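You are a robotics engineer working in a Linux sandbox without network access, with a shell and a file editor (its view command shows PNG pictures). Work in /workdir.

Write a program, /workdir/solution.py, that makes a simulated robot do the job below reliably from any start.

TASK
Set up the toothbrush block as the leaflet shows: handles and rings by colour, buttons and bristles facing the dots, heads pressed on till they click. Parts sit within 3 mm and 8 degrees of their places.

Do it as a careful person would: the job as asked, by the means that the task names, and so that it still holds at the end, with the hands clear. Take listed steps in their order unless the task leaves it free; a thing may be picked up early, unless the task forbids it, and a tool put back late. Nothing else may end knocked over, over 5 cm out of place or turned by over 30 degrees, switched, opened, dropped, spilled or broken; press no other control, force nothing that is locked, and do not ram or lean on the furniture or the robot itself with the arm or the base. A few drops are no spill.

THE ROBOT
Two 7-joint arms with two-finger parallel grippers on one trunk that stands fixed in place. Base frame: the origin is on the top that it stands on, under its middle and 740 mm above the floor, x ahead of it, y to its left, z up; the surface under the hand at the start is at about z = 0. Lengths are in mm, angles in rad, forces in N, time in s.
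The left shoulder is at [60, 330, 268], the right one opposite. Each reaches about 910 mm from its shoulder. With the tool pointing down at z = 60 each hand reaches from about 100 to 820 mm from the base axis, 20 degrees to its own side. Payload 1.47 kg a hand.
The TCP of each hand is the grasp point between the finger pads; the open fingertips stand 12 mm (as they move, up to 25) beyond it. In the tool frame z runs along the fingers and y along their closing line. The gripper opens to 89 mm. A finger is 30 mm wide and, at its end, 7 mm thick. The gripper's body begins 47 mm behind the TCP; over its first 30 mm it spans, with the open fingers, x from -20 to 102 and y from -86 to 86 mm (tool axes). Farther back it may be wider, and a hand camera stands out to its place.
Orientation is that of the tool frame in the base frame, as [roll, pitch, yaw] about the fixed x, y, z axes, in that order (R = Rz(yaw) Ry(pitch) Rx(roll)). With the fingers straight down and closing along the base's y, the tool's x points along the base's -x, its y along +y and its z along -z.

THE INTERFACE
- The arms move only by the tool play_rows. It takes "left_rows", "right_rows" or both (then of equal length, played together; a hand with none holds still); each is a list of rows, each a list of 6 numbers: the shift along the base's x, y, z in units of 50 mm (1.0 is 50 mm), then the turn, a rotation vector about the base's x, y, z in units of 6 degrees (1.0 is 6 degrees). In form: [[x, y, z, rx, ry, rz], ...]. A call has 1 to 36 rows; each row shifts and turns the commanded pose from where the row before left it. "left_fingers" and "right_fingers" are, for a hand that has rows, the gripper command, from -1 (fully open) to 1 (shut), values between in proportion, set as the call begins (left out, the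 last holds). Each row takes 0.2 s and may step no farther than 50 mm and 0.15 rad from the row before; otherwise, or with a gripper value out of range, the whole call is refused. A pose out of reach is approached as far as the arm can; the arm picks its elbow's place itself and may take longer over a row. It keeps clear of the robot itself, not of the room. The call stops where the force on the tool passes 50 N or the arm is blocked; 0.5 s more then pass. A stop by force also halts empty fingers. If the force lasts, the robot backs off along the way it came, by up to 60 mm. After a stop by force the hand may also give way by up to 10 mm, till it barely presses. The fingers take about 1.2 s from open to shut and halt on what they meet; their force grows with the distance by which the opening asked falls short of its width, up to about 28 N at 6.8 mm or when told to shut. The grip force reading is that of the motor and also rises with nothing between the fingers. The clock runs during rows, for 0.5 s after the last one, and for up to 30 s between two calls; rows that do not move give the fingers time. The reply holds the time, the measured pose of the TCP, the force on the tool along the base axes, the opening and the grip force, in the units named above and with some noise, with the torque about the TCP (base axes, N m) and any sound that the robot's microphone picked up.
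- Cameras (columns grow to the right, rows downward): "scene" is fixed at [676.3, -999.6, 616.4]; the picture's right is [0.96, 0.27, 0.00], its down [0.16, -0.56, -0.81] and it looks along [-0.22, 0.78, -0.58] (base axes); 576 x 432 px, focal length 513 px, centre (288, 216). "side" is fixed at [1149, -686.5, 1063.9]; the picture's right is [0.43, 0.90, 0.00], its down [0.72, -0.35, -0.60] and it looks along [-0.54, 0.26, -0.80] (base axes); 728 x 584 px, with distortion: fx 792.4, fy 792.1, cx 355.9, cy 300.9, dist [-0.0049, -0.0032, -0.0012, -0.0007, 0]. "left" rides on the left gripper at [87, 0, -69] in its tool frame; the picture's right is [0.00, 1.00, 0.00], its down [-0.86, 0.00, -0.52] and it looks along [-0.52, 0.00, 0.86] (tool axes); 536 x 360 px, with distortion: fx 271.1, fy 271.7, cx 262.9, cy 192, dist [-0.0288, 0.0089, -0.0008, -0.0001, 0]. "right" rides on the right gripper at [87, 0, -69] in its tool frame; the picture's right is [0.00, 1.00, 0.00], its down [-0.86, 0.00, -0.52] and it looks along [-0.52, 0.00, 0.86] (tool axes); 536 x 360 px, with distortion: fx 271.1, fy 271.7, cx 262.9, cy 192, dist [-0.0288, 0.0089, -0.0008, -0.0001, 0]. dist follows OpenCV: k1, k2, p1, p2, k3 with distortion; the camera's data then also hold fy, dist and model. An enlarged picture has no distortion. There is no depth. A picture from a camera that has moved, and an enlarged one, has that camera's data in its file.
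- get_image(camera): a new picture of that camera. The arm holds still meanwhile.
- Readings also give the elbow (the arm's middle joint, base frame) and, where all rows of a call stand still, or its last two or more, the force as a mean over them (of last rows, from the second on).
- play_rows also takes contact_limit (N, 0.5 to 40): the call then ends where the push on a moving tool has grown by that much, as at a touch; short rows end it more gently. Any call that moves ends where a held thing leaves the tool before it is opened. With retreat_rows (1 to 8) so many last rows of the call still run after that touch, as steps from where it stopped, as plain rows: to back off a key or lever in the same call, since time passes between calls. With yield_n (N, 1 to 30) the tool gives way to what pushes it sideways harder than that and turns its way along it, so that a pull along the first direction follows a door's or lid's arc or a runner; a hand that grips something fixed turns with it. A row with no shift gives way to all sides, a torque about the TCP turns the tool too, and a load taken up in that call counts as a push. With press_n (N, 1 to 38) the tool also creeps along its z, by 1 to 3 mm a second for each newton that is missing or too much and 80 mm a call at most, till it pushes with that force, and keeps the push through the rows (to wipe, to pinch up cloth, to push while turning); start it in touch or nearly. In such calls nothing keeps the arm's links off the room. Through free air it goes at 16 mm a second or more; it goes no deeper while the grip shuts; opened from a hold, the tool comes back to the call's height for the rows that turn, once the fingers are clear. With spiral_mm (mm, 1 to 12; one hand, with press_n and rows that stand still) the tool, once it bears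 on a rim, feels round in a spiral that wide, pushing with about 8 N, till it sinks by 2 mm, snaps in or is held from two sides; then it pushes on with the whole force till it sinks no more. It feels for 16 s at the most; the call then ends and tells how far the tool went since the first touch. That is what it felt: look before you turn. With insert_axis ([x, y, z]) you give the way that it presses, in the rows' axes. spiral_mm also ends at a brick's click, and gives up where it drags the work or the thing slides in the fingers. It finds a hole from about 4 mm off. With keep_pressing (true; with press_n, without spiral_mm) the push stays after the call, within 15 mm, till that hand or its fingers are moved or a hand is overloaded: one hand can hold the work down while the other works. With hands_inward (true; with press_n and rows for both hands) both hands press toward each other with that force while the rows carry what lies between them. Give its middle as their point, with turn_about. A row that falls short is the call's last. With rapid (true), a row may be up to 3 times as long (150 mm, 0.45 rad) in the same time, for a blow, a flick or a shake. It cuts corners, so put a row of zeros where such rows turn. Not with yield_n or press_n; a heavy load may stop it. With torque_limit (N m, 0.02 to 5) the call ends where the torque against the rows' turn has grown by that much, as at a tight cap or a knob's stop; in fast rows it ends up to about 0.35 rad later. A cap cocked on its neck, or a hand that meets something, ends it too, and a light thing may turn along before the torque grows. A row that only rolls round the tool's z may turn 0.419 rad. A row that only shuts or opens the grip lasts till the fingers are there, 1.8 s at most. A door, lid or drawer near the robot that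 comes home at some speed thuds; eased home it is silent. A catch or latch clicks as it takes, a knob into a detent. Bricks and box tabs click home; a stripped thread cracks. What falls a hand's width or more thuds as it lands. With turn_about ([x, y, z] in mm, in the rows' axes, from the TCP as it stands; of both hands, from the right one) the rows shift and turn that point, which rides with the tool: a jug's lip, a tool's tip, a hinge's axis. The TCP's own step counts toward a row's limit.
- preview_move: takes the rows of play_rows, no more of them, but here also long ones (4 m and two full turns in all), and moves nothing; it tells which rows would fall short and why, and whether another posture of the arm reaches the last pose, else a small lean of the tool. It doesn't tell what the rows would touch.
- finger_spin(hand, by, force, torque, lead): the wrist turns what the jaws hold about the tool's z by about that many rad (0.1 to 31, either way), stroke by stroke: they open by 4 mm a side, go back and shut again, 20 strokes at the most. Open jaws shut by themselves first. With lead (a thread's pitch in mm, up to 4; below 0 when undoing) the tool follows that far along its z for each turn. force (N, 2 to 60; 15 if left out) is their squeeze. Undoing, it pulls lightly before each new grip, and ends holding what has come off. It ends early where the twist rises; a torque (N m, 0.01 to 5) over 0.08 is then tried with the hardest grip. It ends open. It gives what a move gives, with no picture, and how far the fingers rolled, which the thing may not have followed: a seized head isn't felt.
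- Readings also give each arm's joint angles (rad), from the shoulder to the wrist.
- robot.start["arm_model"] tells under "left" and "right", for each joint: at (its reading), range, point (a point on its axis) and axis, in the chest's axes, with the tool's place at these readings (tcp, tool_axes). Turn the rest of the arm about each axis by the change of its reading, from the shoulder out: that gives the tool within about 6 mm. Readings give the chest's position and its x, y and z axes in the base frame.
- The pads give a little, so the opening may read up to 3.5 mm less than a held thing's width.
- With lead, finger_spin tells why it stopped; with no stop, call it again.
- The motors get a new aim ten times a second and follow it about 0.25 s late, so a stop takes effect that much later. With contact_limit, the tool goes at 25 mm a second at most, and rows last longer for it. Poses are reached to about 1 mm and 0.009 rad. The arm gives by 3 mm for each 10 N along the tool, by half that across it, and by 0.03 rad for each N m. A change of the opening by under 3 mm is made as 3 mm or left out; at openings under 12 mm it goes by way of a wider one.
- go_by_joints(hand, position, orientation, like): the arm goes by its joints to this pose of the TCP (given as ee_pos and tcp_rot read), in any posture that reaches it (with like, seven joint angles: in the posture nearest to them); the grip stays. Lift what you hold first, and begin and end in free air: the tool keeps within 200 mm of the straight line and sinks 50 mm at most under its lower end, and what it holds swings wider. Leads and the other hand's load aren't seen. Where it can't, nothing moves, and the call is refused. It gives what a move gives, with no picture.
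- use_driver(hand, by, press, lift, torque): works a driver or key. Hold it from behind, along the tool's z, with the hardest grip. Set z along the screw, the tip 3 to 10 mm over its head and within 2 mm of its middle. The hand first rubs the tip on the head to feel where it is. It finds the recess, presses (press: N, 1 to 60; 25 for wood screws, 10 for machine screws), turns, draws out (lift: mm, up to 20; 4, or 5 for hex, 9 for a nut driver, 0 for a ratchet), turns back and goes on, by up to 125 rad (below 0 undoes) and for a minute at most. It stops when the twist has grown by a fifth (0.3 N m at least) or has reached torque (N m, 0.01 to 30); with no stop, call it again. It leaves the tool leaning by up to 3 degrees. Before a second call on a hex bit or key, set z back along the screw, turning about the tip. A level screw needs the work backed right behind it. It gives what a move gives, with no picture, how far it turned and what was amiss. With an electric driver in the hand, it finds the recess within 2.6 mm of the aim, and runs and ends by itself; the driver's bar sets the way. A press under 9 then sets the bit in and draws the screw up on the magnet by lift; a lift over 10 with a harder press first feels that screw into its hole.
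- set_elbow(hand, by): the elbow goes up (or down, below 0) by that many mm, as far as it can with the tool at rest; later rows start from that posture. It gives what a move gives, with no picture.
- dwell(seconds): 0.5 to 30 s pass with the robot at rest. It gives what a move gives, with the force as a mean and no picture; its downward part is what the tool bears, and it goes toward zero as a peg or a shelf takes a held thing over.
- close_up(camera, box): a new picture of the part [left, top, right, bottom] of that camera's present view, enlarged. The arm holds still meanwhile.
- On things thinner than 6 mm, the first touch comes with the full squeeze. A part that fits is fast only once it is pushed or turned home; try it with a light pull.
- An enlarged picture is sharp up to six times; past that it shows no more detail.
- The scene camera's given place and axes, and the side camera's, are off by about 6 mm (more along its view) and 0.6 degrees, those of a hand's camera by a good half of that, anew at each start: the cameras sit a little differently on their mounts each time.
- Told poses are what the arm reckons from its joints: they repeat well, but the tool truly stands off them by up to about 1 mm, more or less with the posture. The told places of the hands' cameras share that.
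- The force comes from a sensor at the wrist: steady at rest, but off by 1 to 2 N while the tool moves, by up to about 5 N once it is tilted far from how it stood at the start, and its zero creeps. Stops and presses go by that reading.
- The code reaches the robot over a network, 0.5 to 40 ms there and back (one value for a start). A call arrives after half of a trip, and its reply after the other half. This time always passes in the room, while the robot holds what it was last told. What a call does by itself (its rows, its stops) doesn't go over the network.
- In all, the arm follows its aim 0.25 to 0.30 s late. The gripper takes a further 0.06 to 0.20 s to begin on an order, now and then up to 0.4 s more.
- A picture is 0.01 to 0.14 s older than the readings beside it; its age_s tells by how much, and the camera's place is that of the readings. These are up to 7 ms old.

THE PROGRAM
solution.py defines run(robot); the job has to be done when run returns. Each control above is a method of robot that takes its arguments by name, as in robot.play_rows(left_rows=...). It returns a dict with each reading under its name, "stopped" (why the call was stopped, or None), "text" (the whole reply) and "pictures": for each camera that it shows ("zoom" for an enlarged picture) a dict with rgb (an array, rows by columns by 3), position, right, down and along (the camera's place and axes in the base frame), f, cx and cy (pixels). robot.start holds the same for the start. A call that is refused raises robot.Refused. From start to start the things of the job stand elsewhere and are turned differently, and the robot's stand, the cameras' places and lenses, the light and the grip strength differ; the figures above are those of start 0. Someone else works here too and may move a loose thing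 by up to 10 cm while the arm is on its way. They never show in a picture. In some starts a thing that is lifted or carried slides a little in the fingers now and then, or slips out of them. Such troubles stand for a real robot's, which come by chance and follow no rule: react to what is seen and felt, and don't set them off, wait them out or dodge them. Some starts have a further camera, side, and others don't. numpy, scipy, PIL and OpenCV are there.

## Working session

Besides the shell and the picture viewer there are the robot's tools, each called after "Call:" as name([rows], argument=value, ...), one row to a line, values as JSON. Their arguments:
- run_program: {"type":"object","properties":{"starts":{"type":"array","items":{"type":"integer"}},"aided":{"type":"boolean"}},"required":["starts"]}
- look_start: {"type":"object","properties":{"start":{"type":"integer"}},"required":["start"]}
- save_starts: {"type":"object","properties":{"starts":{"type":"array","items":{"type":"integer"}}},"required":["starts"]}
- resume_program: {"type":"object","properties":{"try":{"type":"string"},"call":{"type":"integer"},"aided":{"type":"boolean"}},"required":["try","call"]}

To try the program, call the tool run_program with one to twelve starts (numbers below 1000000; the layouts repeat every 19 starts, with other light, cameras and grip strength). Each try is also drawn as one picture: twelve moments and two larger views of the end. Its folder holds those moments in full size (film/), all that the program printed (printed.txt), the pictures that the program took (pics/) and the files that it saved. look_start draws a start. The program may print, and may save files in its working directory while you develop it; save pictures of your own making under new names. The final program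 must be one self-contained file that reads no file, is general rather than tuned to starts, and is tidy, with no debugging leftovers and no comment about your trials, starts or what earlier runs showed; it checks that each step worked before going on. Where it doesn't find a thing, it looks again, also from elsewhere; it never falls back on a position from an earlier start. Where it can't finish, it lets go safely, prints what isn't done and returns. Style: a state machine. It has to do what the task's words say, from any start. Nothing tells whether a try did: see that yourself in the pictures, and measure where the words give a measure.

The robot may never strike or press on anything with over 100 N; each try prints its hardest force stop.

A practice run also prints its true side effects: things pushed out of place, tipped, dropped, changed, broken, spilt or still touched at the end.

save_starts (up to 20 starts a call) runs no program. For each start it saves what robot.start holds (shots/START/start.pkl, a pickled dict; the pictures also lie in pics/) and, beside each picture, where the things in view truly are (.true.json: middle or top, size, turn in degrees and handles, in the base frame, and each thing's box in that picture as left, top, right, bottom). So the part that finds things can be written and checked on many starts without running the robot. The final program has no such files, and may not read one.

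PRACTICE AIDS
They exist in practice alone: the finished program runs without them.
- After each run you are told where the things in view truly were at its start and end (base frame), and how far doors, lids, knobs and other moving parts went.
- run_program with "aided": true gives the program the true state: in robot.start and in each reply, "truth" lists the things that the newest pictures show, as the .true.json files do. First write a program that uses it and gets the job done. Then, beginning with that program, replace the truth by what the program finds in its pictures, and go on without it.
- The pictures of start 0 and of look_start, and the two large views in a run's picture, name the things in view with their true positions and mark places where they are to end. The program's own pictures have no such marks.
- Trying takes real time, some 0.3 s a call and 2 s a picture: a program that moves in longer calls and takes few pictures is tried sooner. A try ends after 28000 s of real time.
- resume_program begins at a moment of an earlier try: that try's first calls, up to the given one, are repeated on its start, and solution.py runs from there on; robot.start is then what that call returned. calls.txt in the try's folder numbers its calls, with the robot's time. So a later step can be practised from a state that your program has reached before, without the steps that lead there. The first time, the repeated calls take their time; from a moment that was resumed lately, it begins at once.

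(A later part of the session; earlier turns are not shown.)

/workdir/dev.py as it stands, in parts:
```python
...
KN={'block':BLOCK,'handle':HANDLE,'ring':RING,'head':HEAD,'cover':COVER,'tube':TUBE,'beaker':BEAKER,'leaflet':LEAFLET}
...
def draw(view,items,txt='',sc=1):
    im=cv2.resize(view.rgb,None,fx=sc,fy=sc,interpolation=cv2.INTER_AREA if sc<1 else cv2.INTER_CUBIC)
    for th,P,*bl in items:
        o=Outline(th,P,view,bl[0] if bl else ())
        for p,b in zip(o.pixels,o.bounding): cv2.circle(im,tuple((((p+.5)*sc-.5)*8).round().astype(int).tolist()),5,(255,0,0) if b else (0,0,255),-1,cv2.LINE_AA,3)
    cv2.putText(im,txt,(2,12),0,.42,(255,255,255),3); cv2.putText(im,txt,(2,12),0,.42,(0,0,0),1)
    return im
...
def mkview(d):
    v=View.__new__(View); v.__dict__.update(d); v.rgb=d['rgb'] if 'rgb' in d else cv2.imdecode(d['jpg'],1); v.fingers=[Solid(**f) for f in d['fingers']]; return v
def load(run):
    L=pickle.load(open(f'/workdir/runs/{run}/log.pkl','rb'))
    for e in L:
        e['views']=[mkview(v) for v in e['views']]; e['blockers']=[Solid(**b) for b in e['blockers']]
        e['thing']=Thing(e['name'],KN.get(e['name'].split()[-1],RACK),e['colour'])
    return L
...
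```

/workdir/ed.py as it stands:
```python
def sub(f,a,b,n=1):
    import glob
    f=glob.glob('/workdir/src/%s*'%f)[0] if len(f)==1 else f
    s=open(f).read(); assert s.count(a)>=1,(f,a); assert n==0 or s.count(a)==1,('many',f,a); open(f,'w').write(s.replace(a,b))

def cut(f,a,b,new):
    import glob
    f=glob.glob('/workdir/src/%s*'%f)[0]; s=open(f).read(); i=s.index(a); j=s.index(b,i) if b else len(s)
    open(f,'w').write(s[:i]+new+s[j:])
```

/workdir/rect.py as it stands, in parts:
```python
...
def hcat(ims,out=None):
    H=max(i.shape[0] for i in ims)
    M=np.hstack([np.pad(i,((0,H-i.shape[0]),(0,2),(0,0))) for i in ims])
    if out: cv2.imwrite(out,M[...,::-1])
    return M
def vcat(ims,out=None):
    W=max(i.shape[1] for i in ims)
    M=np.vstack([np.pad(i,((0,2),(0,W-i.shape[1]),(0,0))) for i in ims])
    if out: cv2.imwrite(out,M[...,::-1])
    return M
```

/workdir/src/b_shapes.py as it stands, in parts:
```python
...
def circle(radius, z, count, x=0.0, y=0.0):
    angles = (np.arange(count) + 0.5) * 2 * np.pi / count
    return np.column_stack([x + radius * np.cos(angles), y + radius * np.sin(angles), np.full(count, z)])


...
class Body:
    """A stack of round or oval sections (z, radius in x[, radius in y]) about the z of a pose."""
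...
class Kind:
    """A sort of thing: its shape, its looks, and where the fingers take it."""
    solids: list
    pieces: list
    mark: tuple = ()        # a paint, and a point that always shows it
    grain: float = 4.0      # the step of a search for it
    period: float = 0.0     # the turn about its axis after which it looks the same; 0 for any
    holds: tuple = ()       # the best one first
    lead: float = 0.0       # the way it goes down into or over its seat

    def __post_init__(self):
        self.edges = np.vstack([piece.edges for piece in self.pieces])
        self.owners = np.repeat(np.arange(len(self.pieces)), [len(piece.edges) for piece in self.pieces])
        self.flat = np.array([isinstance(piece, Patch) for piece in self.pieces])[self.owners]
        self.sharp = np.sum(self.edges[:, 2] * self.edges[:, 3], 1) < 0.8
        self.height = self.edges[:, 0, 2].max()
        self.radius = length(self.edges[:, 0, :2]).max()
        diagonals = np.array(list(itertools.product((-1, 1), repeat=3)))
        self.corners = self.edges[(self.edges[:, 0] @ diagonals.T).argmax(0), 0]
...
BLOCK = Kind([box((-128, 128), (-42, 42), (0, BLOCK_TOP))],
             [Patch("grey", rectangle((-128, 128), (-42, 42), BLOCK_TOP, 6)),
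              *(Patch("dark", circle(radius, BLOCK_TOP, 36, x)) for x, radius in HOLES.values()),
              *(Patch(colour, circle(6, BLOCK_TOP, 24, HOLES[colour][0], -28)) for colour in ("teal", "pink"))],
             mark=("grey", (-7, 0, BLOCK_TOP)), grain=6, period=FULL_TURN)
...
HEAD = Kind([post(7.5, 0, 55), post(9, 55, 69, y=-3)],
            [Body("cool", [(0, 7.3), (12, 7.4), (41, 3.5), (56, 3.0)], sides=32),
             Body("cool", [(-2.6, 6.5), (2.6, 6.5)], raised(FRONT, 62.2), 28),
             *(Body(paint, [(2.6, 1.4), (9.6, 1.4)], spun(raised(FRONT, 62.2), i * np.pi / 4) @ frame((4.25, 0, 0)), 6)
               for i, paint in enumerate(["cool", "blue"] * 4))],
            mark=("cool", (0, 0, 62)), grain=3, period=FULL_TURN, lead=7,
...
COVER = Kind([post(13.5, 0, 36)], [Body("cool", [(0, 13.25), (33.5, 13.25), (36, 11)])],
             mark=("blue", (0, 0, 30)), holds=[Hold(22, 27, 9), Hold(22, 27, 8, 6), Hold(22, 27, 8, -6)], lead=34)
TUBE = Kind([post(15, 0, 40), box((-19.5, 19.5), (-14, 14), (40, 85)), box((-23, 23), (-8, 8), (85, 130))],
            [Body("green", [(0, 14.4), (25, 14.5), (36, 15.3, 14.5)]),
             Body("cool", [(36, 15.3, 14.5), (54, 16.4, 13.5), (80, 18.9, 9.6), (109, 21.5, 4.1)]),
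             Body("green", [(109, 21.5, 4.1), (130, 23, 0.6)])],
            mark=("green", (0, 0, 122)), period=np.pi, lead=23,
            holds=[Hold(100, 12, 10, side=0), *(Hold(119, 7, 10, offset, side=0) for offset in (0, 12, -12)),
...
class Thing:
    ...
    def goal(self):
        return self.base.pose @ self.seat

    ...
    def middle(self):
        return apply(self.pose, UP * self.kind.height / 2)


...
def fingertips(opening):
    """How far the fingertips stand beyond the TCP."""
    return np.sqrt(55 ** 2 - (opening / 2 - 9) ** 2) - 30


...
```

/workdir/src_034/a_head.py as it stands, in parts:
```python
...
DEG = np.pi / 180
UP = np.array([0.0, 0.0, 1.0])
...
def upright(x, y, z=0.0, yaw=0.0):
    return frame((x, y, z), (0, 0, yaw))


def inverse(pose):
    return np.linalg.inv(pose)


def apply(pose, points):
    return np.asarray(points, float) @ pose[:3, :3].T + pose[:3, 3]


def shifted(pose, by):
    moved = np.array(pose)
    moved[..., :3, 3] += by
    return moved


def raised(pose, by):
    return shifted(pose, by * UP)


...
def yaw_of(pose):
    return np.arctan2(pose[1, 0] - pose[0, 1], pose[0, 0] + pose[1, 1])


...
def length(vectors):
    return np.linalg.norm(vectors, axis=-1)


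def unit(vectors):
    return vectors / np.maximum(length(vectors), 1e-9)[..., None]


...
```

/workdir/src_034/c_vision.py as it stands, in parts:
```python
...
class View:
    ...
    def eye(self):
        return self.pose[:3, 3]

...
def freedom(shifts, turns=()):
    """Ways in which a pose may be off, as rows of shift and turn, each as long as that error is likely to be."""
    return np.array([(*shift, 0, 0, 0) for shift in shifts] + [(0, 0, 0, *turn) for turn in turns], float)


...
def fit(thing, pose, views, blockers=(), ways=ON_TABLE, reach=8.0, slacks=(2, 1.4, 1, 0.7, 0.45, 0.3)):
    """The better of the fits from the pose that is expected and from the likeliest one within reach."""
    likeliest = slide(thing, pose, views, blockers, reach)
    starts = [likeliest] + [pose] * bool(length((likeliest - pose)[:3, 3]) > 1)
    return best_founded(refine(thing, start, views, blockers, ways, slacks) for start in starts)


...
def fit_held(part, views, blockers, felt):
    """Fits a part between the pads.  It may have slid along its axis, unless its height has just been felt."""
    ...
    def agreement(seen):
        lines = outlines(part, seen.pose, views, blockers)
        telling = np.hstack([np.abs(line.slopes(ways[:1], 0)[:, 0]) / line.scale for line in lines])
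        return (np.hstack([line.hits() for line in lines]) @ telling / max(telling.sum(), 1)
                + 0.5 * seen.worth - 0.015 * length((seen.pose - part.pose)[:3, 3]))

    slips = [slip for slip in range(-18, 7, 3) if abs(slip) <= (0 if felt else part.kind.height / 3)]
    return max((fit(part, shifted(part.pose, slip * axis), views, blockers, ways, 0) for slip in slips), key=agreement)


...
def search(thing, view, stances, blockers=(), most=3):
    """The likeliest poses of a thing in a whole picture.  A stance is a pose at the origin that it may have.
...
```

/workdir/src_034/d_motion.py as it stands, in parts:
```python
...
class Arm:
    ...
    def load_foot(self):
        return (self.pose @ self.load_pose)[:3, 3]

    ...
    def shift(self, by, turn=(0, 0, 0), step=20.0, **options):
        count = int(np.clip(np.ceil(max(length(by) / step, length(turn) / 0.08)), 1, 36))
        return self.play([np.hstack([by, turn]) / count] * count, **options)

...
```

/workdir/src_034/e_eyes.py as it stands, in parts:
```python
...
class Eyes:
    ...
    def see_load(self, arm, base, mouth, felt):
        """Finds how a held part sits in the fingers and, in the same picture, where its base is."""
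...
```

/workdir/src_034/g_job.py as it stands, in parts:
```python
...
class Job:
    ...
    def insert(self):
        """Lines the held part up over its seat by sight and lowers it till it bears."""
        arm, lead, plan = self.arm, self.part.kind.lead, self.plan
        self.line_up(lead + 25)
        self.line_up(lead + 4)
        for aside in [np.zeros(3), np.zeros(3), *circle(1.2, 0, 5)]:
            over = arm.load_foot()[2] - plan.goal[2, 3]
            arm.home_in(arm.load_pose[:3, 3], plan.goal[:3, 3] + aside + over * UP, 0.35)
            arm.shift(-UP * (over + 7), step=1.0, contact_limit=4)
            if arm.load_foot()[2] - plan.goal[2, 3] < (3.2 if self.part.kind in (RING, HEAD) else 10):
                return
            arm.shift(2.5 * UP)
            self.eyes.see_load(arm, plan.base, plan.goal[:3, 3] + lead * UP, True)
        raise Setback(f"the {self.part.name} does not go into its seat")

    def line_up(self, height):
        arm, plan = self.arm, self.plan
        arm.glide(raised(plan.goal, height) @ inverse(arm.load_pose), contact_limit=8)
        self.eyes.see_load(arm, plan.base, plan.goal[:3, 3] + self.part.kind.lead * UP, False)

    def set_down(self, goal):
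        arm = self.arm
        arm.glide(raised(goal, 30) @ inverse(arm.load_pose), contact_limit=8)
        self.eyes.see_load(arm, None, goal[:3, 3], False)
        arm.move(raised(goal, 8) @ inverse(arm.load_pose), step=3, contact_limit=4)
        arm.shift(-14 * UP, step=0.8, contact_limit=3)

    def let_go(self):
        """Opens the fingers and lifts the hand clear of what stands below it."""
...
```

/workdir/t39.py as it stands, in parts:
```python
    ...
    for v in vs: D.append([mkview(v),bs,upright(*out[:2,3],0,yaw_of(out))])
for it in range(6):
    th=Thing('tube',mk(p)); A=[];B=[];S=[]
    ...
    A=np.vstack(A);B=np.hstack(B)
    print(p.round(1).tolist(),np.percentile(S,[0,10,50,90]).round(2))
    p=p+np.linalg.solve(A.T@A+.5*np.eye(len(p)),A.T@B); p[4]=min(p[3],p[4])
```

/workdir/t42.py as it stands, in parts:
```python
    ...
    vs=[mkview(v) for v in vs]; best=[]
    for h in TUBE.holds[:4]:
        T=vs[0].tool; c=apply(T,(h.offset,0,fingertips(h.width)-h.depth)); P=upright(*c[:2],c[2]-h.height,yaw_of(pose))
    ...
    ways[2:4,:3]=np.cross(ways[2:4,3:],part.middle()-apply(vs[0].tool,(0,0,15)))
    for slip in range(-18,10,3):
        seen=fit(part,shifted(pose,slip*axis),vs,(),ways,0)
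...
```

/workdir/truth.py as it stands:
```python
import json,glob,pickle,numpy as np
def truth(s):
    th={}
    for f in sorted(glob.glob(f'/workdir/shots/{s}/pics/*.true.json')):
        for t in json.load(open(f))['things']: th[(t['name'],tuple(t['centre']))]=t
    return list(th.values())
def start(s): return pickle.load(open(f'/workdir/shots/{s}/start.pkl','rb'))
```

View /workdir/pics/m.png

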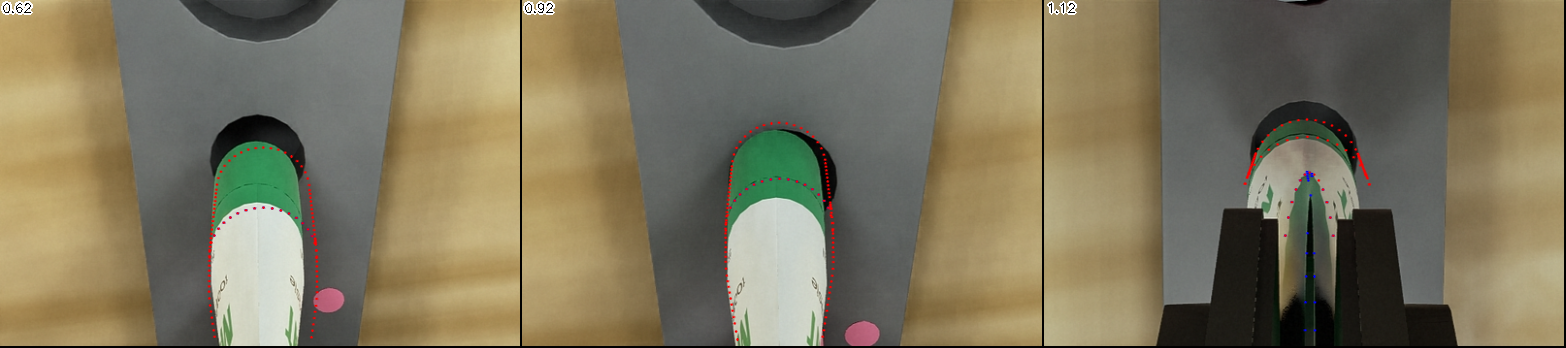

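```bash
cd /workdir && sed -i 's/TUBE.holds\[:4\]/TUBE.holds[:1]/; s/range(-18,10,3)/range(-33,7,3)/' t42.py && python3 t42.py; grep -h "see_held" runs/0[23]*/printed.txt | awk '{for(i=1;i<=NF;i++) if($i=="d"){z=$(i+3); if (z<-3.5||z>3.5) print}}' | cut -c1-130 | tail -40
```

```text
(662, 663) 100 0 [399.4 312.8  72.9] -35:0.94 -31:0.78 -27:0.63 -24:0.85 -23:0.82 -22:0.62 -16:0.41 -12:0.48 -9:0.44 -6:0.44 -3:0.44 0:0.45 5:0.43 7:0.50 [399.1 312.2  38.3] 0.2 old [399.4 312.8  73.3]
(665, 666) 100 0 [399.  312.2  53.3] -34:0.89 -30:0.72 -27:0.78 -25:0.95 -24:0.83 -22:0.78 -16:0.53 -13:0.46 -9:0.42 -4:0.53 -2:0.48 -0:0.51 4:0.39 6:0.46 [398.6 312.3  28.6] 0.3 old [399.  312.3  52.8]
(673, 674) 100 0 [399.3 310.1  55.7] -34:0.78 -28:0.76 -28:0.84 -27:0.74 -23:0.62 -22:0.51 -16:0.46 -12:0.49 -8:0.50 -6:0.53 -3:0.59 1:0.35 3:0.46 6:0.45 [399.5 310.4  28. ] 0.2 old [399.4 310.2  52.2]
(708, 709) 100 0 [398.2 310.3  55.9] -33:0.75 -29:0.85 -29:0.83 -28:0.78 -23:0.57 -21:0.55 -16:0.40 -12:0.47 -9:0.50 -6:0.56 -3:0.52 2:0.37 4:0.53 6:0.46 [397.9 310.   26.5] 0.2 old [398.2 310.2  60. ]
(779, 780) 100 0 [398.  310.3  72.9] -33:0.78 -29:0.76 -24:0.82 -21:0.98 -19:0.90 -17:0.91 -15:1.09 -13:1.06 -11:0.92 -9:0.86 -6:0.75 -1:0.69 2:0.63 5:0.66 [397.9 310.7  58.1] 0.2 old [397.9 310.5  60.3]
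  [37] #119 see_held pink handle 2 p0.91 s0.47 sh0.61 d 1.1 0.4 4.1 err -0.5 0.2 4.3 y0.5 t1.0/1
  [43] #126 see_held pink handle 2 p0.76 s0.62 sh0.77 d 0.1 0.3 3.9 err -1.2 3.9 5.5 y-0.6 t0.0/0
  [45] #129 see_held pink handle 2 p0.70 s0.54 sh0.82 d 0.4 1.6 -7.1 err -0.3 3.3 -0.9 y-0.6 t0.8/1
  [100] #323 see_held teal head 2 p0.26 s0.76 sh0.56 d 0.5 -0.9 -4.0 err 11.6 4.3 1.6 y-0.8 t0.1/8
  [30] #78 see_held teal handle 2 p0.74 s0.73 sh0.63 d 0.7 0.1 3.8 err -1.2 1.3 4.5 y0.2 t0.4/1
  [444] #1397 see_held pink handle 2 p0.60 s0.81 sh1.00 d -0.4 -0.4 -4.3 err 0.7 0.2 2.8 y0.3 t0.3/0
  [508] #1641 see_held teal head 2 p0.34 s0.46 sh0.24 d 0.4 0.4 5.7 err -0.5 0.2 20.4 y-5.1 t0.4/2
  [139] #460 see_held teal head 2 p0.32 s0.52 sh0.32 d 0.0 -0.4 6.3 err -0.3 0.6 7.3 y2.9 t0.2/1
  [141] #463 see_held teal head 2 p0.39 s0.70 sh0.52 d 0.1 -0.3 -7.4 err 0.7 0.7 -0.5 y3.0 t0.3/1
```

```bash
cd /workdir && cat > t42.py <<'EOF'
from dev import *
ims=[]
for name,pose,vs,pr in pickle.load(open('o41.pkl','rb')):
    if pr[0] not in (662,779,665,141): continue
    vs=[mkview(v) for v in vs]; K=KN[name.split()[-1]]; h=K.holds[0]
    T=vs[0].tool; c=apply(T,(h.offset,0,fingertips(h.width)-h.depth)); pose=upright(*c[:2],c[2]-h.height,yaw_of(pose))
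    part=Thing(name,K,name.split()[0],pose=pose)
    (ahead, across, _), axis = vs[0].tool[:3, :3].T, pose[:3, 2]; fw=np.cross(axis,across); fw*=np.sign(fw@ahead)
    ways = freedom([3*axis, across,3*fw], [0.05 * across, 0.01 * ahead, 0.004 * axis]); o=[]
    for slip in range(-36,4,4):
      for x in (-8,-4,0,4,8):
        seen=fit(part,shifted(pose,slip*axis+x*fw),vs[1:],(),ways,0,(3,2,1.4,1,.7,.45,.3))
        o.append((seen.worth,seen))
    o.sort(key=lambda x:-x[0]); a,f=o[0]
    print(pr,'toolz.fw %.2f'%(T[:3,2]@fw),*['z%.0f x%.1f t%.1f:%.2f |'%((s.pose-pose)[2,3],(s.pose-pose)[:3,3]@fw,s.pose[:3,2]@fw/DEG,x) for x,s in o[:5]])
    if pr[0] in (662,779,665): ims+=[draw(v,[(part,f.pose)],'%.2f'%a,.97) for v in vs[1:]]
vcat([hcat(ims)],'pics/m.png')
EOF
python3 t42.py
```

```text
(141, 142) toolz.fw 0.21 z-19 x1.4 t0.1:1.54 | z-19 x1.2 t0.0:1.50 | z-20 x1.2 t-0.1:1.49 | z-19 x1.0 t0.8:1.49 | z-16 x1.0 t1.2:1.48 |
(662, 663) toolz.fw -0.21 z-33 x-2.7 t-3.9:1.15 | z-36 x-4.5 t-2.9:1.02 | z-28 x3.0 t0.3:1.01 | z-32 x1.3 t1.5:1.00 | z-29 x-0.4 t-2.7:1.00 |
(665, 666) toolz.fw -0.21 z-35 x-3.2 t-4.5:1.09 | z-33 x-2.1 t-3.8:1.05 | z-32 x-1.2 t-3.7:1.04 | z-36 x-1.4 t0.6:1.02 | z-31 x0.4 t1.8:1.01 |
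(779, 780) toolz.fw 0.41 z-24 x-1.9 t-0.2:1.15 | z-24 x-1.8 t-0.1:1.13 | z-28 x-2.5 t-0.3:1.13 | z-21 x-1.7 t0.0:1.13 | z-32 x2.3 t-3.0:1.10 |
```

View /workdir/pics/m.png

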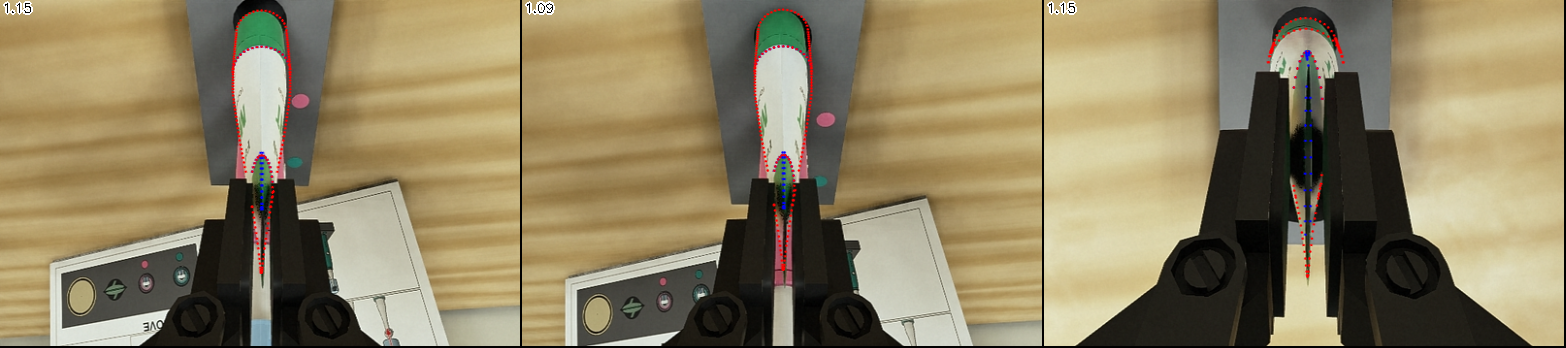

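```bash
cd /workdir && cat > t42.py <<'EOF'
from dev import *
ims=[]
for name,pose,vs,pr in pickle.load(open('o41.pkl','rb')):
    if pr[0] not in (662,779,673): continue
    vs=[mkview(v) for v in vs]; part=Thing(name,TUBE,pose=pose); f=fit_held(part,vs,(),False)
    B=Thing('block',BLOCK,pose=upright(412,294,0,125*DEG))
    ims+=[draw(v,[(part,f.pose),(B,B.pose)],'',.97) for v in vs]
vcat([hcat(ims[::2]),hcat(ims[1::2])],'pics/m.png')
EOF
python3 t42.py
```

```text
(no output)
```

View /workdir/pics/m.png

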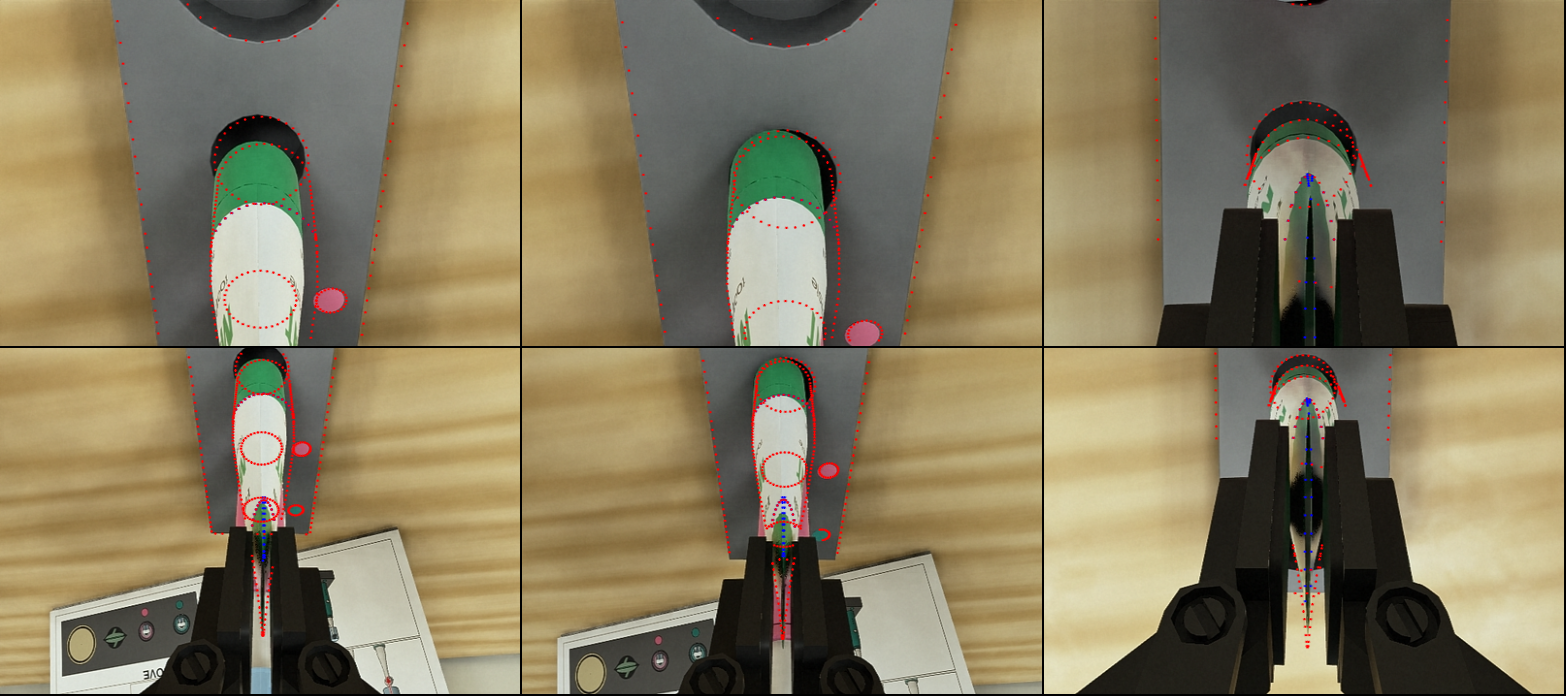

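```bash
cd /workdir && sed -i 's/^for it in range(6):/lo,hi=map(float,sys.argv[1:3]); D=[d for d in D if lo<=abs(wrapped(azimuth_of(apply(inverse(d[2]),d[0].eye)),np.pi)\/DEG)<hi]; print(len(D))\nfor it in range(7):/; s/^p=np.array.*/p=np.array([13.6,13.6,13.8,14.6,13.4,16.2,12.2,18.7,8.6,21.2,3.8,23.])/; s/np.percentile(S,\[0,10,50,90\]).round(2)/np.round(S,2) if it==6 else np.mean(S).round(2)/' t39.py; python3 t39.py 0 10 | tail -4; python3 t39.py 30 60 | tail -4; python3 t39.py 70 91 | tail -2; grep -h -A8 "toothpaste" shots/*/*.true.json shots/*/pics/*.true.json 2>/dev/null | head -0; python3 - <<'EOF'
import glob,json,collections
S=collections.defaultdict(set)
for f in glob.glob('/workdir/shots/*/**/*.true.json',recursive=True):
    d=json.load(open(f)); d=d if isinstance(d,list) else d.get('things',d)
    for t in d: S[t['name']].add(tuple(t['size']))
for k,v in S.items(): print(k,v)
EOF
```

```text
[14.3, 14.0, 14.0, 14.8, 14.4, 16.5, 12.4, 18.9, 9.3, 21.0, 4.1, 22.4] 0.64
[14.5, 14.1, 13.9, 15.1, 14.5, 16.6, 12.9, 19.0, 9.4, 21.3, 4.1, 22.1] 0.68
[14.6, 14.2, 13.7, 15.3, 14.6, 16.7, 13.3, 19.1, 9.4, 21.5, 4.1, 21.9] 0.77
[14.7, 14.2, 13.4, 15.3, 14.6, 16.5, 13.4, 19.2, 9.5, 21.5, 4.1, 21.8] [0.83 0.74 0.82 0.85 0.74 0.93 0.83 0.69 0.77 0.72 0.83 0.73 0.81 0.68]
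[14.3, 14.3, 13.6, 15.4, 14.4, 16.5, 13.4, 19.0, 9.5, 21.5, 4.1, 22.9] 0.84
[14.3, 14.4, 13.5, 15.4, 14.4, 16.5, 13.4, 19.0, 9.5, 21.5, 4.1, 22.9] [0.87 0.78 0.82 0.83 0.59 0.59 0.8  0.83 0.95 0.91 0.73 0.89 1.   0.77
 0.9  0.89 0.89 0.93 0.93 0.94 0.77 0.85 0.88 0.87 0.8  0.81 0.9  0.79
 0.78 0.86 0.76 0.79 0.87]
[14.1, 14.6, 14.2, 15.3, 14.0, 16.5, 12.5, 18.9, 7.6, 21.5, 4.1, 23.2] 0.88
[14.1, 14.6, 14.3, 15.3, 14.0, 16.5, 12.5, 18.9, 7.4, 21.5, 4.1, 23.2] [0.84 0.91 0.57 0.91 0.96 0.87 0.89 0.89 0.88 0.95 0.98]
toothbrush block {(256.0, 84.0, 30.0)}
teal toothbrush handle {(27.0, 27.0, 158.0)}
teal marker ring {(20.0, 20.0, 6.0)}
brush cover {(27.0, 27.0, 36.0)}
pink toothbrush handle {(27.0, 27.0, 158.0)}
pink marker ring {(20.0, 20.0, 6.0)}
rinsing beaker {(59.0, 59.0, 85.0)}
mint toothpaste tube {(46.0, 30.0, 130.0)}
brush head {(15.0, 16.0, 69.0)}
leaflet {(420.0, 193.0, 265.0)}
```

```bash
cd /workdir && cat > t45.py <<'EOF'
from dev import *
def mk(s):
    return Kind(TUBE.solids,[Body(b.paint,[(z,a,bb*s) for a,bb,z in b.sections]) for b in TUBE.pieces])
SS=(.7,.76,.82,.88,.94,1.,1.06); KS=[mk(s) for s in SS]
for r in ['030_start25','030_start41','030_start43','030_start44','030_start47','030_start49','032_start50']:
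    L=load(r)
    for i,e in enumerate(L):
        if e['name']=='tube' and (e['by']=='see_held' or e['truth']['centre'][2]>70 and e['by']=='measure' and len(e['views'])>1):
            T=e['views'][0].tool
            ways=freedom([3*UP,T[:3,1],T[:3,0]],[.01*UP,.01*T[:3,0],.01*T[:3,1]])
            print(r[4:],i,e['by'],e['truth']['size'],'side %.1f'%abs(T[:3,1]@e['out'][:3,1]),'h%.0f'%(T[2,3]-e['out'][2,3]),*['%.2f'%fit(Thing('t',k),e['out'],e['views'],e['blockers'],ways,0).sharp for k in KS])
print(e['truth'])
EOF
python3 t45.py; grep -h -A3 "touch_up tube" runs/030*/printed.txt | grep grasp
```

```text
start25 157 see_held [46.0, 30.0, 130.0] side 1.0 h132 0.33 0.52 0.61 0.80 0.55 0.40 0.35
start25 159 see_held [46.0, 30.0, 130.0] side 1.0 h132 0.36 0.32 0.51 0.77 0.53 0.39 0.39
start25 162 measure [46.0, 30.0, 130.0] side 0.8 h205 0.53 0.61 0.62 0.66 0.84 0.88 0.87
start41 161 see_held [46.0, 30.0, 130.0] side 1.0 h130 0.35 0.37 0.51 0.78 0.53 0.44 0.31
start41 163 see_held [46.0, 30.0, 130.0] side 1.0 h130 0.41 0.39 0.47 0.83 0.56 0.44 0.37
start41 166 measure [46.0, 30.0, 130.0] side 0.8 h203 0.57 0.59 0.66 0.75 0.82 0.93 0.81
start43 124 see_held [46.0, 30.0, 130.0] side 1.0 h133 0.35 0.50 0.49 0.81 0.60 0.38 0.32
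start43 126 see_held [46.0, 30.0, 130.0] side 1.0 h133 0.38 0.38 0.45 0.74 0.59 0.42 0.40
start43 129 measure [46.0, 30.0, 130.0] side 0.8 h204 0.53 0.59 0.65 0.67 0.70 0.88 0.85
start44 135 see_held [46.0, 30.0, 130.0] side 1.0 h131 0.39 0.33 0.57 0.80 0.56 0.39 0.31
start44 137 see_held [46.0, 30.0, 130.0] side 1.0 h131 0.38 0.30 0.53 0.78 0.55 0.40 0.27
start44 140 measure [46.0, 30.0, 130.0] side 0.8 h204 0.54 0.58 0.62 0.67 0.72 0.88 0.88
start47 138 see_held [46.0, 30.0, 130.0] side 1.0 h131 0.35 0.33 0.45 0.74 0.44 0.29 0.32
start47 140 see_held [46.0, 30.0, 130.0] side 1.0 h130 0.38 0.34 0.47 0.76 0.45 0.36 0.28
start47 143 measure [46.0, 30.0, 130.0] side 0.8 h204 0.59 0.60 0.59 0.65 0.67 0.89 0.81
start47 162 measure [46.0, 30.0, 130.0] side 0.8 h203 0.55 0.61 0.59 0.65 0.67 0.89 0.82
start49 116 see_held [46.0, 30.0, 130.0] side 1.0 h112 0.39 0.38 0.48 0.74 0.55 0.38 0.30
start49 118 see_held [46.0, 30.0, 130.0] side 1.0 h112 0.38 0.35 0.54 0.76 0.46 0.42 0.40
start49 121 measure [46.0, 30.0, 130.0] side 0.7 h203 0.59 0.60 0.63 0.70 0.73 0.91 0.88
{'name': 'brush cover', 'centre': [430.0, -296.0, 14.0], 'size': [27.0, 27.0, 36.0], 'yaw': -119.0, 'tilt': 90, 'foot_top_z': [-6.0, 33.0]}
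    #555 grasp  [205.5, -35.9, 131.5] F [-0.2, 0.1, 0.1] w 8.4  
    #641 grasp  [241.6, 459.5, 131.7] F [-1.4, -0.7, -0.4] w 8.4  
    #454 grasp  [259.6, -89.5, 133.3] F [0.1, 0.6, 0.7] w 8.0  
    #491 grasp  [205.3, -37.4, 132.1] F [0.0, 0.2, -0.2] w 8.4  
    #513 grasp  [684.9, 348.1, 132.4] F [0.3, -0.4, -0.5] w 8.0  
    #465 grasp  [120.6, 115.7, 112.5] F [-0.1, 0.0, 1.0] w 13.6  
```

```bash
cd /workdir && cat > t45.py <<'EOF'
from dev import *
import collections
SS=(.84,.88,.91,.94,.97,1.,1.03); R=collections.defaultdict(list)
for r in ['030_start25','030_start41','030_start43','030_start44','030_start47','030_start49']:
    L=load(r)
    for i,e in enumerate(L):
        if e['by']=='see_held':
            T=e['views'][0].tool; y=np.append(T[:3,1]@e['out'][:3,:3],0)
            ways=freedom([3*UP,T[:3,1]],[.01*UP,.003*T[:3,0],.01*T[:3,1]])
            R[e['name'].split()[-1]].append([fit(e['thing'],e['out']@(np.eye(4)-(1-s)*np.outer(y,y)),e['views'],e['blockers'],ways,0).sharp for s in SS])
for k,v in R.items(): print(k,len(v),np.mean(v,0).round(2),np.array(SS)[np.argmax(v,1)])
EOF
python3 t45.py
```

```text
handle 24 [0.42 0.44 0.48 0.56 0.71 0.83 0.77] [1.   1.   1.   1.   1.   1.   1.03 1.   1.   1.   1.   1.   1.   1.
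 1.03 1.03 1.   1.   1.   1.   1.   1.   1.   1.  ]
ring 24 [0.57 0.62 0.67 0.76 0.87 0.92 0.9 ] [1.   1.   0.97 0.97 0.97 0.97 1.   1.   1.03 1.   1.03 1.   1.03 1.03
 1.   1.   0.97 0.97 1.03 1.   1.   1.   1.   1.  ]
head 24 [0.72 0.79 0.82 0.84 0.83 0.81 0.74] [0.88 0.97 0.97 0.97 0.94 0.97 0.97 0.91 0.94 0.91 0.94 0.94 0.88 0.88
 0.94 1.   0.94 0.94 0.91 0.91 0.94 0.97 0.84 0.88]
cover 24 [0.54 0.56 0.62 0.7  0.84 0.89 0.75] [0.97 0.97 1.   1.   0.97 0.97 1.   0.97 1.   1.   1.   1.   1.   0.97
 1.   1.   1.   1.   1.   1.   1.   1.   1.   1.  ]
tube 12 [0.64 0.74 0.67 0.52 0.43 0.39 0.34] [0.84 0.88 0.88 0.88 0.88 0.88 0.88 0.88 0.88 0.88 0.88 0.88]
beaker 12 [0.22 0.24 0.36 0.54 0.68 0.84 0.65] [1. 1. 1. 1. 1. 1. 1. 1. 1. 1. 1. 1.]
```

```bash
cd /workdir && cat > e.py <<'EOF'
from ed import *
sub('b','''    lead: float = 0.0       # the way it goes down into or over its seat
''','''    lead: float = 0.0       # the way it goes down into or over its seat
    give: float = 0.0       # the share by which it gets thinner between the pads
''')
sub('b','period=np.pi, lead=23,','period=np.pi, lead=23, give=0.12,')
sub('c','''                + 0.5 * seen.worth - 0.015 * length((seen.pose - part.pose)[:3, 3]))

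    slips = [slip for slip in range(-18, 7, 3) if abs(slip) <= (0 if felt else part.kind.height / 3)]
    return max((fit(part, shifted(part.pose, slip * axis), views, blockers, ways, 0) for slip in slips), key=agreement)
''','''                + 0.5 * seen.worth - 0.015 * min(length((seen.pose - part.pose)[:3, 3]), 12))

    pinched = np.append(across, 0) @ part.pose * (1, 1, 1, 0)
    squeeze = np.eye(4) - part.kind.give * np.outer(pinched, pinched)
    slips = [slip for slip in range(-30, 7, 2) if abs(slip) <= (0 if felt else part.kind.height / 3 - 1)]
    fits = [fit(part, shifted(part.pose, slip * axis) @ squeeze, views, blockers, ways, 0) for slip in slips]
    best = max(fits, key=agreement)
    return replace(best, pose=best.pose @ inverse(squeeze))
''')
cut('g','        self.line_up(lead + 25)','            over = arm.load_foot()','''        for count, aside in enumerate([*np.zeros((3, 3)), *circle(1.2, 0, 5)]):
            if count < 2:
                self.line_up(lead + 30)
                self.line_up(lead + 4)
            else:
                arm.shift(2.5 * UP)
                self.eyes.see_load(arm, plan.base, plan.goal[:3, 3] + lead * UP, True)
''')
sub('g','''                return
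            arm.shift(2.5 * UP)
            self.eyes.see_load(arm, plan.base, plan.goal[:3, 3] + lead * UP, True)
''','''                return
''')
sub('g','''        arm.shift(-14 * UP, step=0.8, contact_limit=3)
''','''        arm.shift(-14 * UP, step=0.8, contact_limit=3)
        arm.load_pose = inverse(arm.pose) @ raised(arm.pose @ arm.load_pose, goal[2, 3] - arm.load_foot()[2])
''')
EOF
python3 e.py; cat > t46.py <<'EOF'
from dev import *
import multiprocessing as mp, collections
def one(r):
    o=[]
    for i,e in enumerate(load(r)):
        if e['by']=='see_held' and e['truth'] and e['reach']==9:
            th=e['thing']; th.pose=e['pose']; t=time.time(); f=fit_held(th,e['views'],e['blockers'],False)
            er=lambda P:apply(P,(0,-1.*(th.kind is HEAD),th.kind.height/2))-e['truth']['centre']
            o.append((e['name'].split()[-1],r,i,er(e['pose']),er(e['out']),er(f.pose),f.sharp,time.time()-t))
    return o
if __name__=='__main__':
    runs=[os.path.basename(os.path.dirname(f)) for f in sorted(glob.glob('runs/03*/log.pkl'))]
    with mp.Pool(2) as p: R=sum(p.map(one,runs,1),[])
    for k in KN:
        r=[x for x in R if x[0]==k]
        if not r: continue
        print(k,len(r),*[(np.median([length(x[j][:2]) for x in r]).round(1),np.percentile([length(x[j]) for x in r],90).round(1)) for j in (3,4,5)],'%.1fs'%np.mean([x[7] for x in r]))
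        for x in r:
            if length(x[5])>3.5 or length(x[4])>3.5: print('   ',x[1],x[2],*[a.round(1) for a in x[3:6]],'%.2f'%x[6])
EOF
python3 t46.py | sed 's/np.float64//g'
```

```text
handle 32 ((0.6), (1.9)) ((0.7), (1.9)) ((0.7), (1.8)) 1.4s
    033_start51 367 [-0.9  0.5 -3.6] [-3.4  2.5 -3.6] [-3.9  2.7 -3.6] 0.16
ring 30 ((0.9), (1.7)) ((0.9), (1.7)) ((0.9), (1.7)) 0.0s
head 31 ((0.8), (2.4)) ((0.7), (2.0)) ((0.7), (1.8)) 1.3s
    033_start52 139 [-0.3  0.9  0.9] [-0.3  0.6  7.3] [-0.3  0.4  1. ] 0.66
cover 47 ((0.8), (2.9)) ((0.8), (3.7)) ((0.8), (3.5)) 0.4s
    032_start50 92 [0.8 0.1 1.4] [0.8 0.  3.7] [0.8 0.  3.6] 0.59
    032_start50 94 [0.5 0.3 3.5] [0.4 0.2 3.8] [0.4 0.2 3.8] 0.61
    032_start50 110 [ 1.7 -3.8 -2. ] [ 1.1 -3.5 -2. ] [ 1.  -3.6 -2. ] 0.64
    032_start50 120 [-0.9  1.4  5.4] [-1.   0.9  4.6] [-1.   0.9  4.3] 0.97
    032_start50 122 [-0.3  0.2  4.8] [-0.3  0.1  3.6] [-0.3  0.1  3.4] 0.97
    032_start50 138 [ 1.6 -3.7  0.8] [ 1.7 -3.8  0.8] [ 1.8 -4.   0.8] 0.95
tube 12 ((1.0), (2.1)) ((0.9), (2.6)) ((0.9), (3.2)) 1.4s
    030_start41 161 [-0.8 -1.9 -0.3] [-0.9 -1.9  1.7] [-0.9 -1.9  3. ] 0.69
beaker 12 ((0.9), (1.6)) ((0.9), (1.5)) ((0.9), (1.5)) 0.9s
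```

```bash
cd /workdir && cat > t47.py <<'EOF'
from dev import *
ims=[]
for r in [os.path.basename(os.path.dirname(f)) for f in sorted(glob.glob('runs/03*/log.pkl'))]:
    L=load(r)
    for i,e in enumerate(L):
        if e['by']=='see_held' and e['truth']:
            th=e['thing']; th.pose=e['pose']; v=e['views'][0]; ang=np.degrees(np.arccos(unit(v.eye-th.middle())@th.pose[:3,2]))
            if ang>35 or th.kind is not COVER and ang>20: continue
            f=fit_held(th,e['views'],e['blockers'],True)
            er=lambda P:(apply(P,(0,-1.*(th.kind is HEAD),th.kind.height/2))-e['truth']['centre']).round(1)
            n=L[i+1] if i+1<len(L) else e
            print(r[4:],i,e['name'][-5:],'a%.0f'%ang,e['reach'],'tilt',e['truth']['tilt'],er(e['pose']),er(e['out']),er(f.pose),'%.2f'%f.sharp,'base',(n['out']-n['pose'])[:2,3].round(1) if n['by']=='see_load' else '')
EOF
python3 t47.py
```

```text
start41 141 cover a32 9 tilt 0 [-0.5 -0.3 -0.6] [-0.9 -0.2 -0.6] [-0.9 -0.2 -0.6] 0.84 base [-0.5  0.2]
start41 143 cover a32 9 tilt 0 [-0.1 -0.1 -0.7] [-0.4  0.  -0.3] [-0.5 -0.1 -0.7] 0.87 base [-0.1  0.1]
start50 64 cover a9 9 tilt 180 [1.1 0.8 0.1] [ 1.1  0.7 -0.8] [0.6 0.7 0.1] 1.00 base [-0.2 -0.8]
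start50 66 cover a9 9 tilt 180 [ 1.3  0.6 -0.4] [ 1.2  0.5 -0.3] [ 1.3  0.5 -0.4] 1.00 base [-1.1  0. ]
start50 68 cover a9 2 tilt 180 [ 0.5  0.5 -0.5] [ 0.6  0.4 -0.5] [ 0.6  0.4 -0.5] 1.00 base [-1.  -0.8]
start50 70 cover a9 2 tilt 180 [ 0.4 -0.2 -0.2] [ 0.6 -0.4 -0.1] [ 0.6 -0.4 -0.1] 1.00 base [-1.   0.2]
start50 72 cover a9 2 tilt 180 [ 1.4 -0.  -0.7] [ 1.3  0.2 -0.7] [ 1.3  0.2 -0.7] 1.00 base [-1.1 -0.3]
start50 74 cover a9 2 tilt 180 [ 0.7 -0.3 -0.7] [ 0.5 -0.2 -0.7] [ 0.5 -0.2 -0.7] 1.00 base [0. 0.]
start50 76 cover a9 2 tilt 180 [ 1.3 -0.7 -0.2] [ 1.4 -0.5 -0.2] [ 1.4 -0.5 -0.2] 1.00 base [0. 0.]
start50 78 cover a9 2 tilt 180 [ 0.4  0.5 -0.5] [ 0.5  0.4 -0.5] [ 0.5  0.4 -0.5] 1.00 base [0. 0.]
start50 80 cover a9 2 tilt 180 [ 1.7 -0.4 -0.6] [ 1.4 -0.3 -0.6] [ 1.4 -0.3 -0.6] 1.00 base [-0.3 -0.2]
start50 82 cover a9 9 tilt 90 [-0.2  0.8 -0.7] [ 0.3 -0.5 -0.7] [-0.2  0.8 -0.3] 0.65 base 
start50 120 cover a9 9 tilt 179 [-0.9  1.4  5.4] [-1.   0.9  4.6] [-1.3  1.   5.4] 0.97 base [ 1.7 -2.3]
start50 122 cover a9 9 tilt 179 [-0.3  0.2  4.8] [-0.3  0.1  3.6] [-0.8  0.2  4.8] 0.97 base [-0.4  0.9]
start50 124 cover a9 2 tilt 180 [-0.6  0.8  3.9] [-0.6  0.7  3.9] [-0.6  0.7  3.9] 0.99 base [-0.6 -0.4]
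start50 126 cover a9 2 tilt 179 [-0.6 -0.2  3.8] [-0.5 -0.1  3.8] [-0.5 -0.1  3.8] 0.98 base [1.7 0.6]
start50 128 cover a9 2 tilt 179 [-0.9 -0.1  3.1] [-0.8 -0.2  3.1] [-0.8 -0.2  3.1] 0.97 base [-0.4 -0.1]
start50 130 cover a9 2 tilt 179 [-1.2  0.5  3.6] [-0.8  0.3  3.6] [-0.8  0.3  3.6] 0.99 base [0. 0.]
start50 132 cover a10 2 tilt 179 [-0.   0.4  3.6] [-0.2  0.2  3.6] [-0.2  0.2  3.6] 0.98 base [0. 0.]
start50 134 cover a10 2 tilt 179 [-0.3 -0.1  3.3] [-0.4  0.   3.3] [-0.4  0.   3.3] 0.98 base [ 1.1 -1.1]
start50 136 cover a9 2 tilt 180 [-1.   0.7  3.3] [-1.   0.7  3.3] [-1.   0.7  3.3] 0.99 base [-0.2 -0.2]
start50 138 cover a9 9 tilt 91 [ 1.6 -3.7  0.8] [ 1.7 -3.8  0.8] [ 1.7 -3.7  1.1] 0.83 base 
start51 372 andle a10 9 tilt 1 [0.8 0.5 2.2] [0.8 0.4 2.3] [0.7 0.5 2.2] 0.87 base [3.5 4.1]
start51 374 andle a11 9 tilt 1 [ 1.4 -0.   2. ] [ 1.3 -0.1  1.3] [ 1.3 -0.   2. ] 0.84 base [3.8 3.6]
start51 376 andle a11 2 tilt 1 [0.4 0.2 1.5] [0.2 0.4 1.5] [0.2 0.4 1.5] 0.86 base [3.4 4. ]
start51 378 andle a11 2 tilt 1 [0.8 1.1 1.4] [0.6 1.  1.4] [0.6 1.  1.4] 0.85 base [3.4 4. ]
start51 380 andle a11 2 tilt 1 [0.4 0.3 0.6] [0.2 0.5 0.6] [0.2 0.5 0.6] 0.83 base [2.5 2.3]
start51 382 andle a11 2 tilt 0 [0.4 0.3 0.5] [0.2 0.3 0.5] [0.3 0.3 0.5] 0.87 base [3.4 3.6]
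start51 384 andle a12 2 tilt 0 [-0.4  0.3  1.5] [-0.2  0.3  1.5] [-0.2  0.3  1.5] 0.84 base [3.4 4. ]
start51 386 andle a11 2 tilt 0 [-0.3  0.4  1.4] [-0.2  0.5  1.4] [-0.2  0.5  1.4] 0.82 base [3.4 4.1]
start51 388 andle a12 2 tilt 0 [-0.3  0.8  0.6] [-0.3  0.7  0.6] [-0.3  0.7  0.6] 0.83 base [0.1 0.1]
start51 390 andle a12 9 tilt 89 [-0.3 -0.1 -0.8] [-1.5  0.8 -0.8] [-0.3 -0.1 -0.5] 0.71 base 
start52 232 cover a9 9 tilt 1 [-1.1  0.7  0.2] [-1.1  0.5  0.7] [-1.1  0.5  0.2] 0.98 base [-2.8 -0.7]
start52 234 cover a9 9 tilt 0 [-0.6  0.2  0.3] [-0.7  0.2  1.1] [-0.5  0.2  0.3] 1.00 base [-1.2  1.1]
```

```bash
cd /workdir && cat > t47.py <<'EOF'
import re,glob,numpy as np
R=[]
for f in sorted(glob.glob('runs/02[5-9]*/printed.txt')+glob.glob('runs/03[0-3]*/printed.txt')):
    for l in open(f):
        m=re.search(r'\[(\d+)\] #\d+ see_load (.*) \d p(\S+) s(\S+) sh(\S+) d (\S+) (\S+) \S+ err (\S+) (\S+)',l)
        if m:
            p,s,sh,dx,dy,ex,ey=map(float,m.groups()[2:]); R.append((f[5:16],m[1],m[2].split()[-1],p,s,sh,np.hypot(dx,dy),np.hypot(ex-dx,ey-dy),np.hypot(ex,ey)))
for k in ('block','handle','ring','head'):
    for lo,hi in ((0,.08),(.08,.15),(.15,.25),(.25,.4),(.4,1.1)):
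        r=np.array([x[3:] for x in R if x[2]==k and lo<=x[5]<hi])
        if len(r): print(k,lo,len(r),'p/s',np.median(r[:,:2],0).round(2),'before',np.percentile(r[:,4],[50,90]).round(1),'after',np.percentile(r[:,5],[50,90]).round(1))
for x in R:
    if x[6]>1.8 and x[5]>=.08: print(*x[:6],'d%.1f before %.1f after %.1f'%x[6:])
EOF
python3 t47.py
```

```text
block 0 12 p/s [0.76 0.58] before [2.3 2.3] after [2.9 3.1]
block 0.08 5 p/s [0.85 0.91] before [0.7 1.4] after [0.6 1.2]
block 0.15 69 p/s [0.84 0.88] before [0.5 1. ] after [0.5 1.1]
block 0.25 182 p/s [0.93 0.92] before [0.7 1.5] after [0.7 1.4]
block 0.4 38 p/s [0.88 0.91] before [0.8 1.5] after [0.9 1.5]
handle 0.25 11 p/s [0.8  0.57] before [3.3 6.4] after [4.8 6.9]
handle 0.4 156 p/s [0.82 0.9 ] before [0.6 1.2] after [0.7 1.3]
ring 0.4 166 p/s [0.64 0.72] before [0.7 1.2] after [0.7 1.3]
head 0 16 p/s [0. 0.] before [1.3 4.9] after [1.9 4.9]
head 0.08 3 p/s [0.94 0.62] before [1.2 2. ] after [1.2 2. ]
head 0.15 11 p/s [0.93 0.63] before [0.9 3.8] after [1.7 4.9]
head 0.25 5 p/s [0.53 0.89] before [0.5 0.8] after [0.7 0.9]
head 0.4 150 p/s [0.56 0.73] before [0.7 2.4] after [0.8 2.4]
025_start20 88 handle 0.78 0.85 0.47 d1.9 before 0.5 after 2.4
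025_start20 92 handle 0.79 0.48 0.33 d1.9 before 2.5 after 4.2
025_start20 96 handle 0.78 0.52 0.33 d2.5 before 3.5 after 5.9
025_start20 104 handle 0.8 0.55 0.33 d2.2 before 5.5 after 7.0
025_start20 123 handle 0.54 0.28 0.52 d5.5 before 7.0 after 1.8
029_start25 378 ring 0.64 0.85 1.0 d1.8 before 0.4 after 2.0
029_start25 433 ring 0.59 0.78 1.0 d1.9 before 1.5 after 1.1
029_start39 151 head 0.65 0.83 0.87 d2.7 before 2.4 after 0.4
030_start48 54 handle 0.81 0.57 0.39 d2.6 before 0.8 after 2.3
030_start48 58 handle 0.69 0.54 0.47 d3.5 before 0.7 after 4.0
032_start50 93 head 0.73 0.71 0.89 d4.7 before 5.3 after 0.7
032_start50 149 head 0.67 0.55 0.88 d2.0 before 1.4 after 1.2
032_start50 161 head 0.59 0.65 0.87 d1.9 before 2.4 after 4.1
032_start50 177 head 0.34 0.73 0.84 d4.5 before 3.0 after 3.8
032_start50 221 head 0.22 0.26 0.86 d4.0 before 15.1 after 12.3
033_start51 407 block 1.0 1.0 0.29 d3.2 before 2.3 after 1.0
033_start51 513 ring 0.3 0.4 0.96 d2.8 before 2.0 after 1.7
033_start51 519 ring 0.29 0.39 0.96 d2.9 before 1.5 after 1.4
033_start51 521 ring 0.29 0.34 0.97 d3.6 before 2.3 after 1.7
033_start51 523 ring 0.26 0.29 0.97 d3.8 before 2.6 after 2.5
033_start52 233 head 0.91 0.63 0.18 d2.9 before 0.6 after 2.7
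033_start52 241 head 0.62 0.7 1.0 d2.5 before 2.8 after 0.3
```

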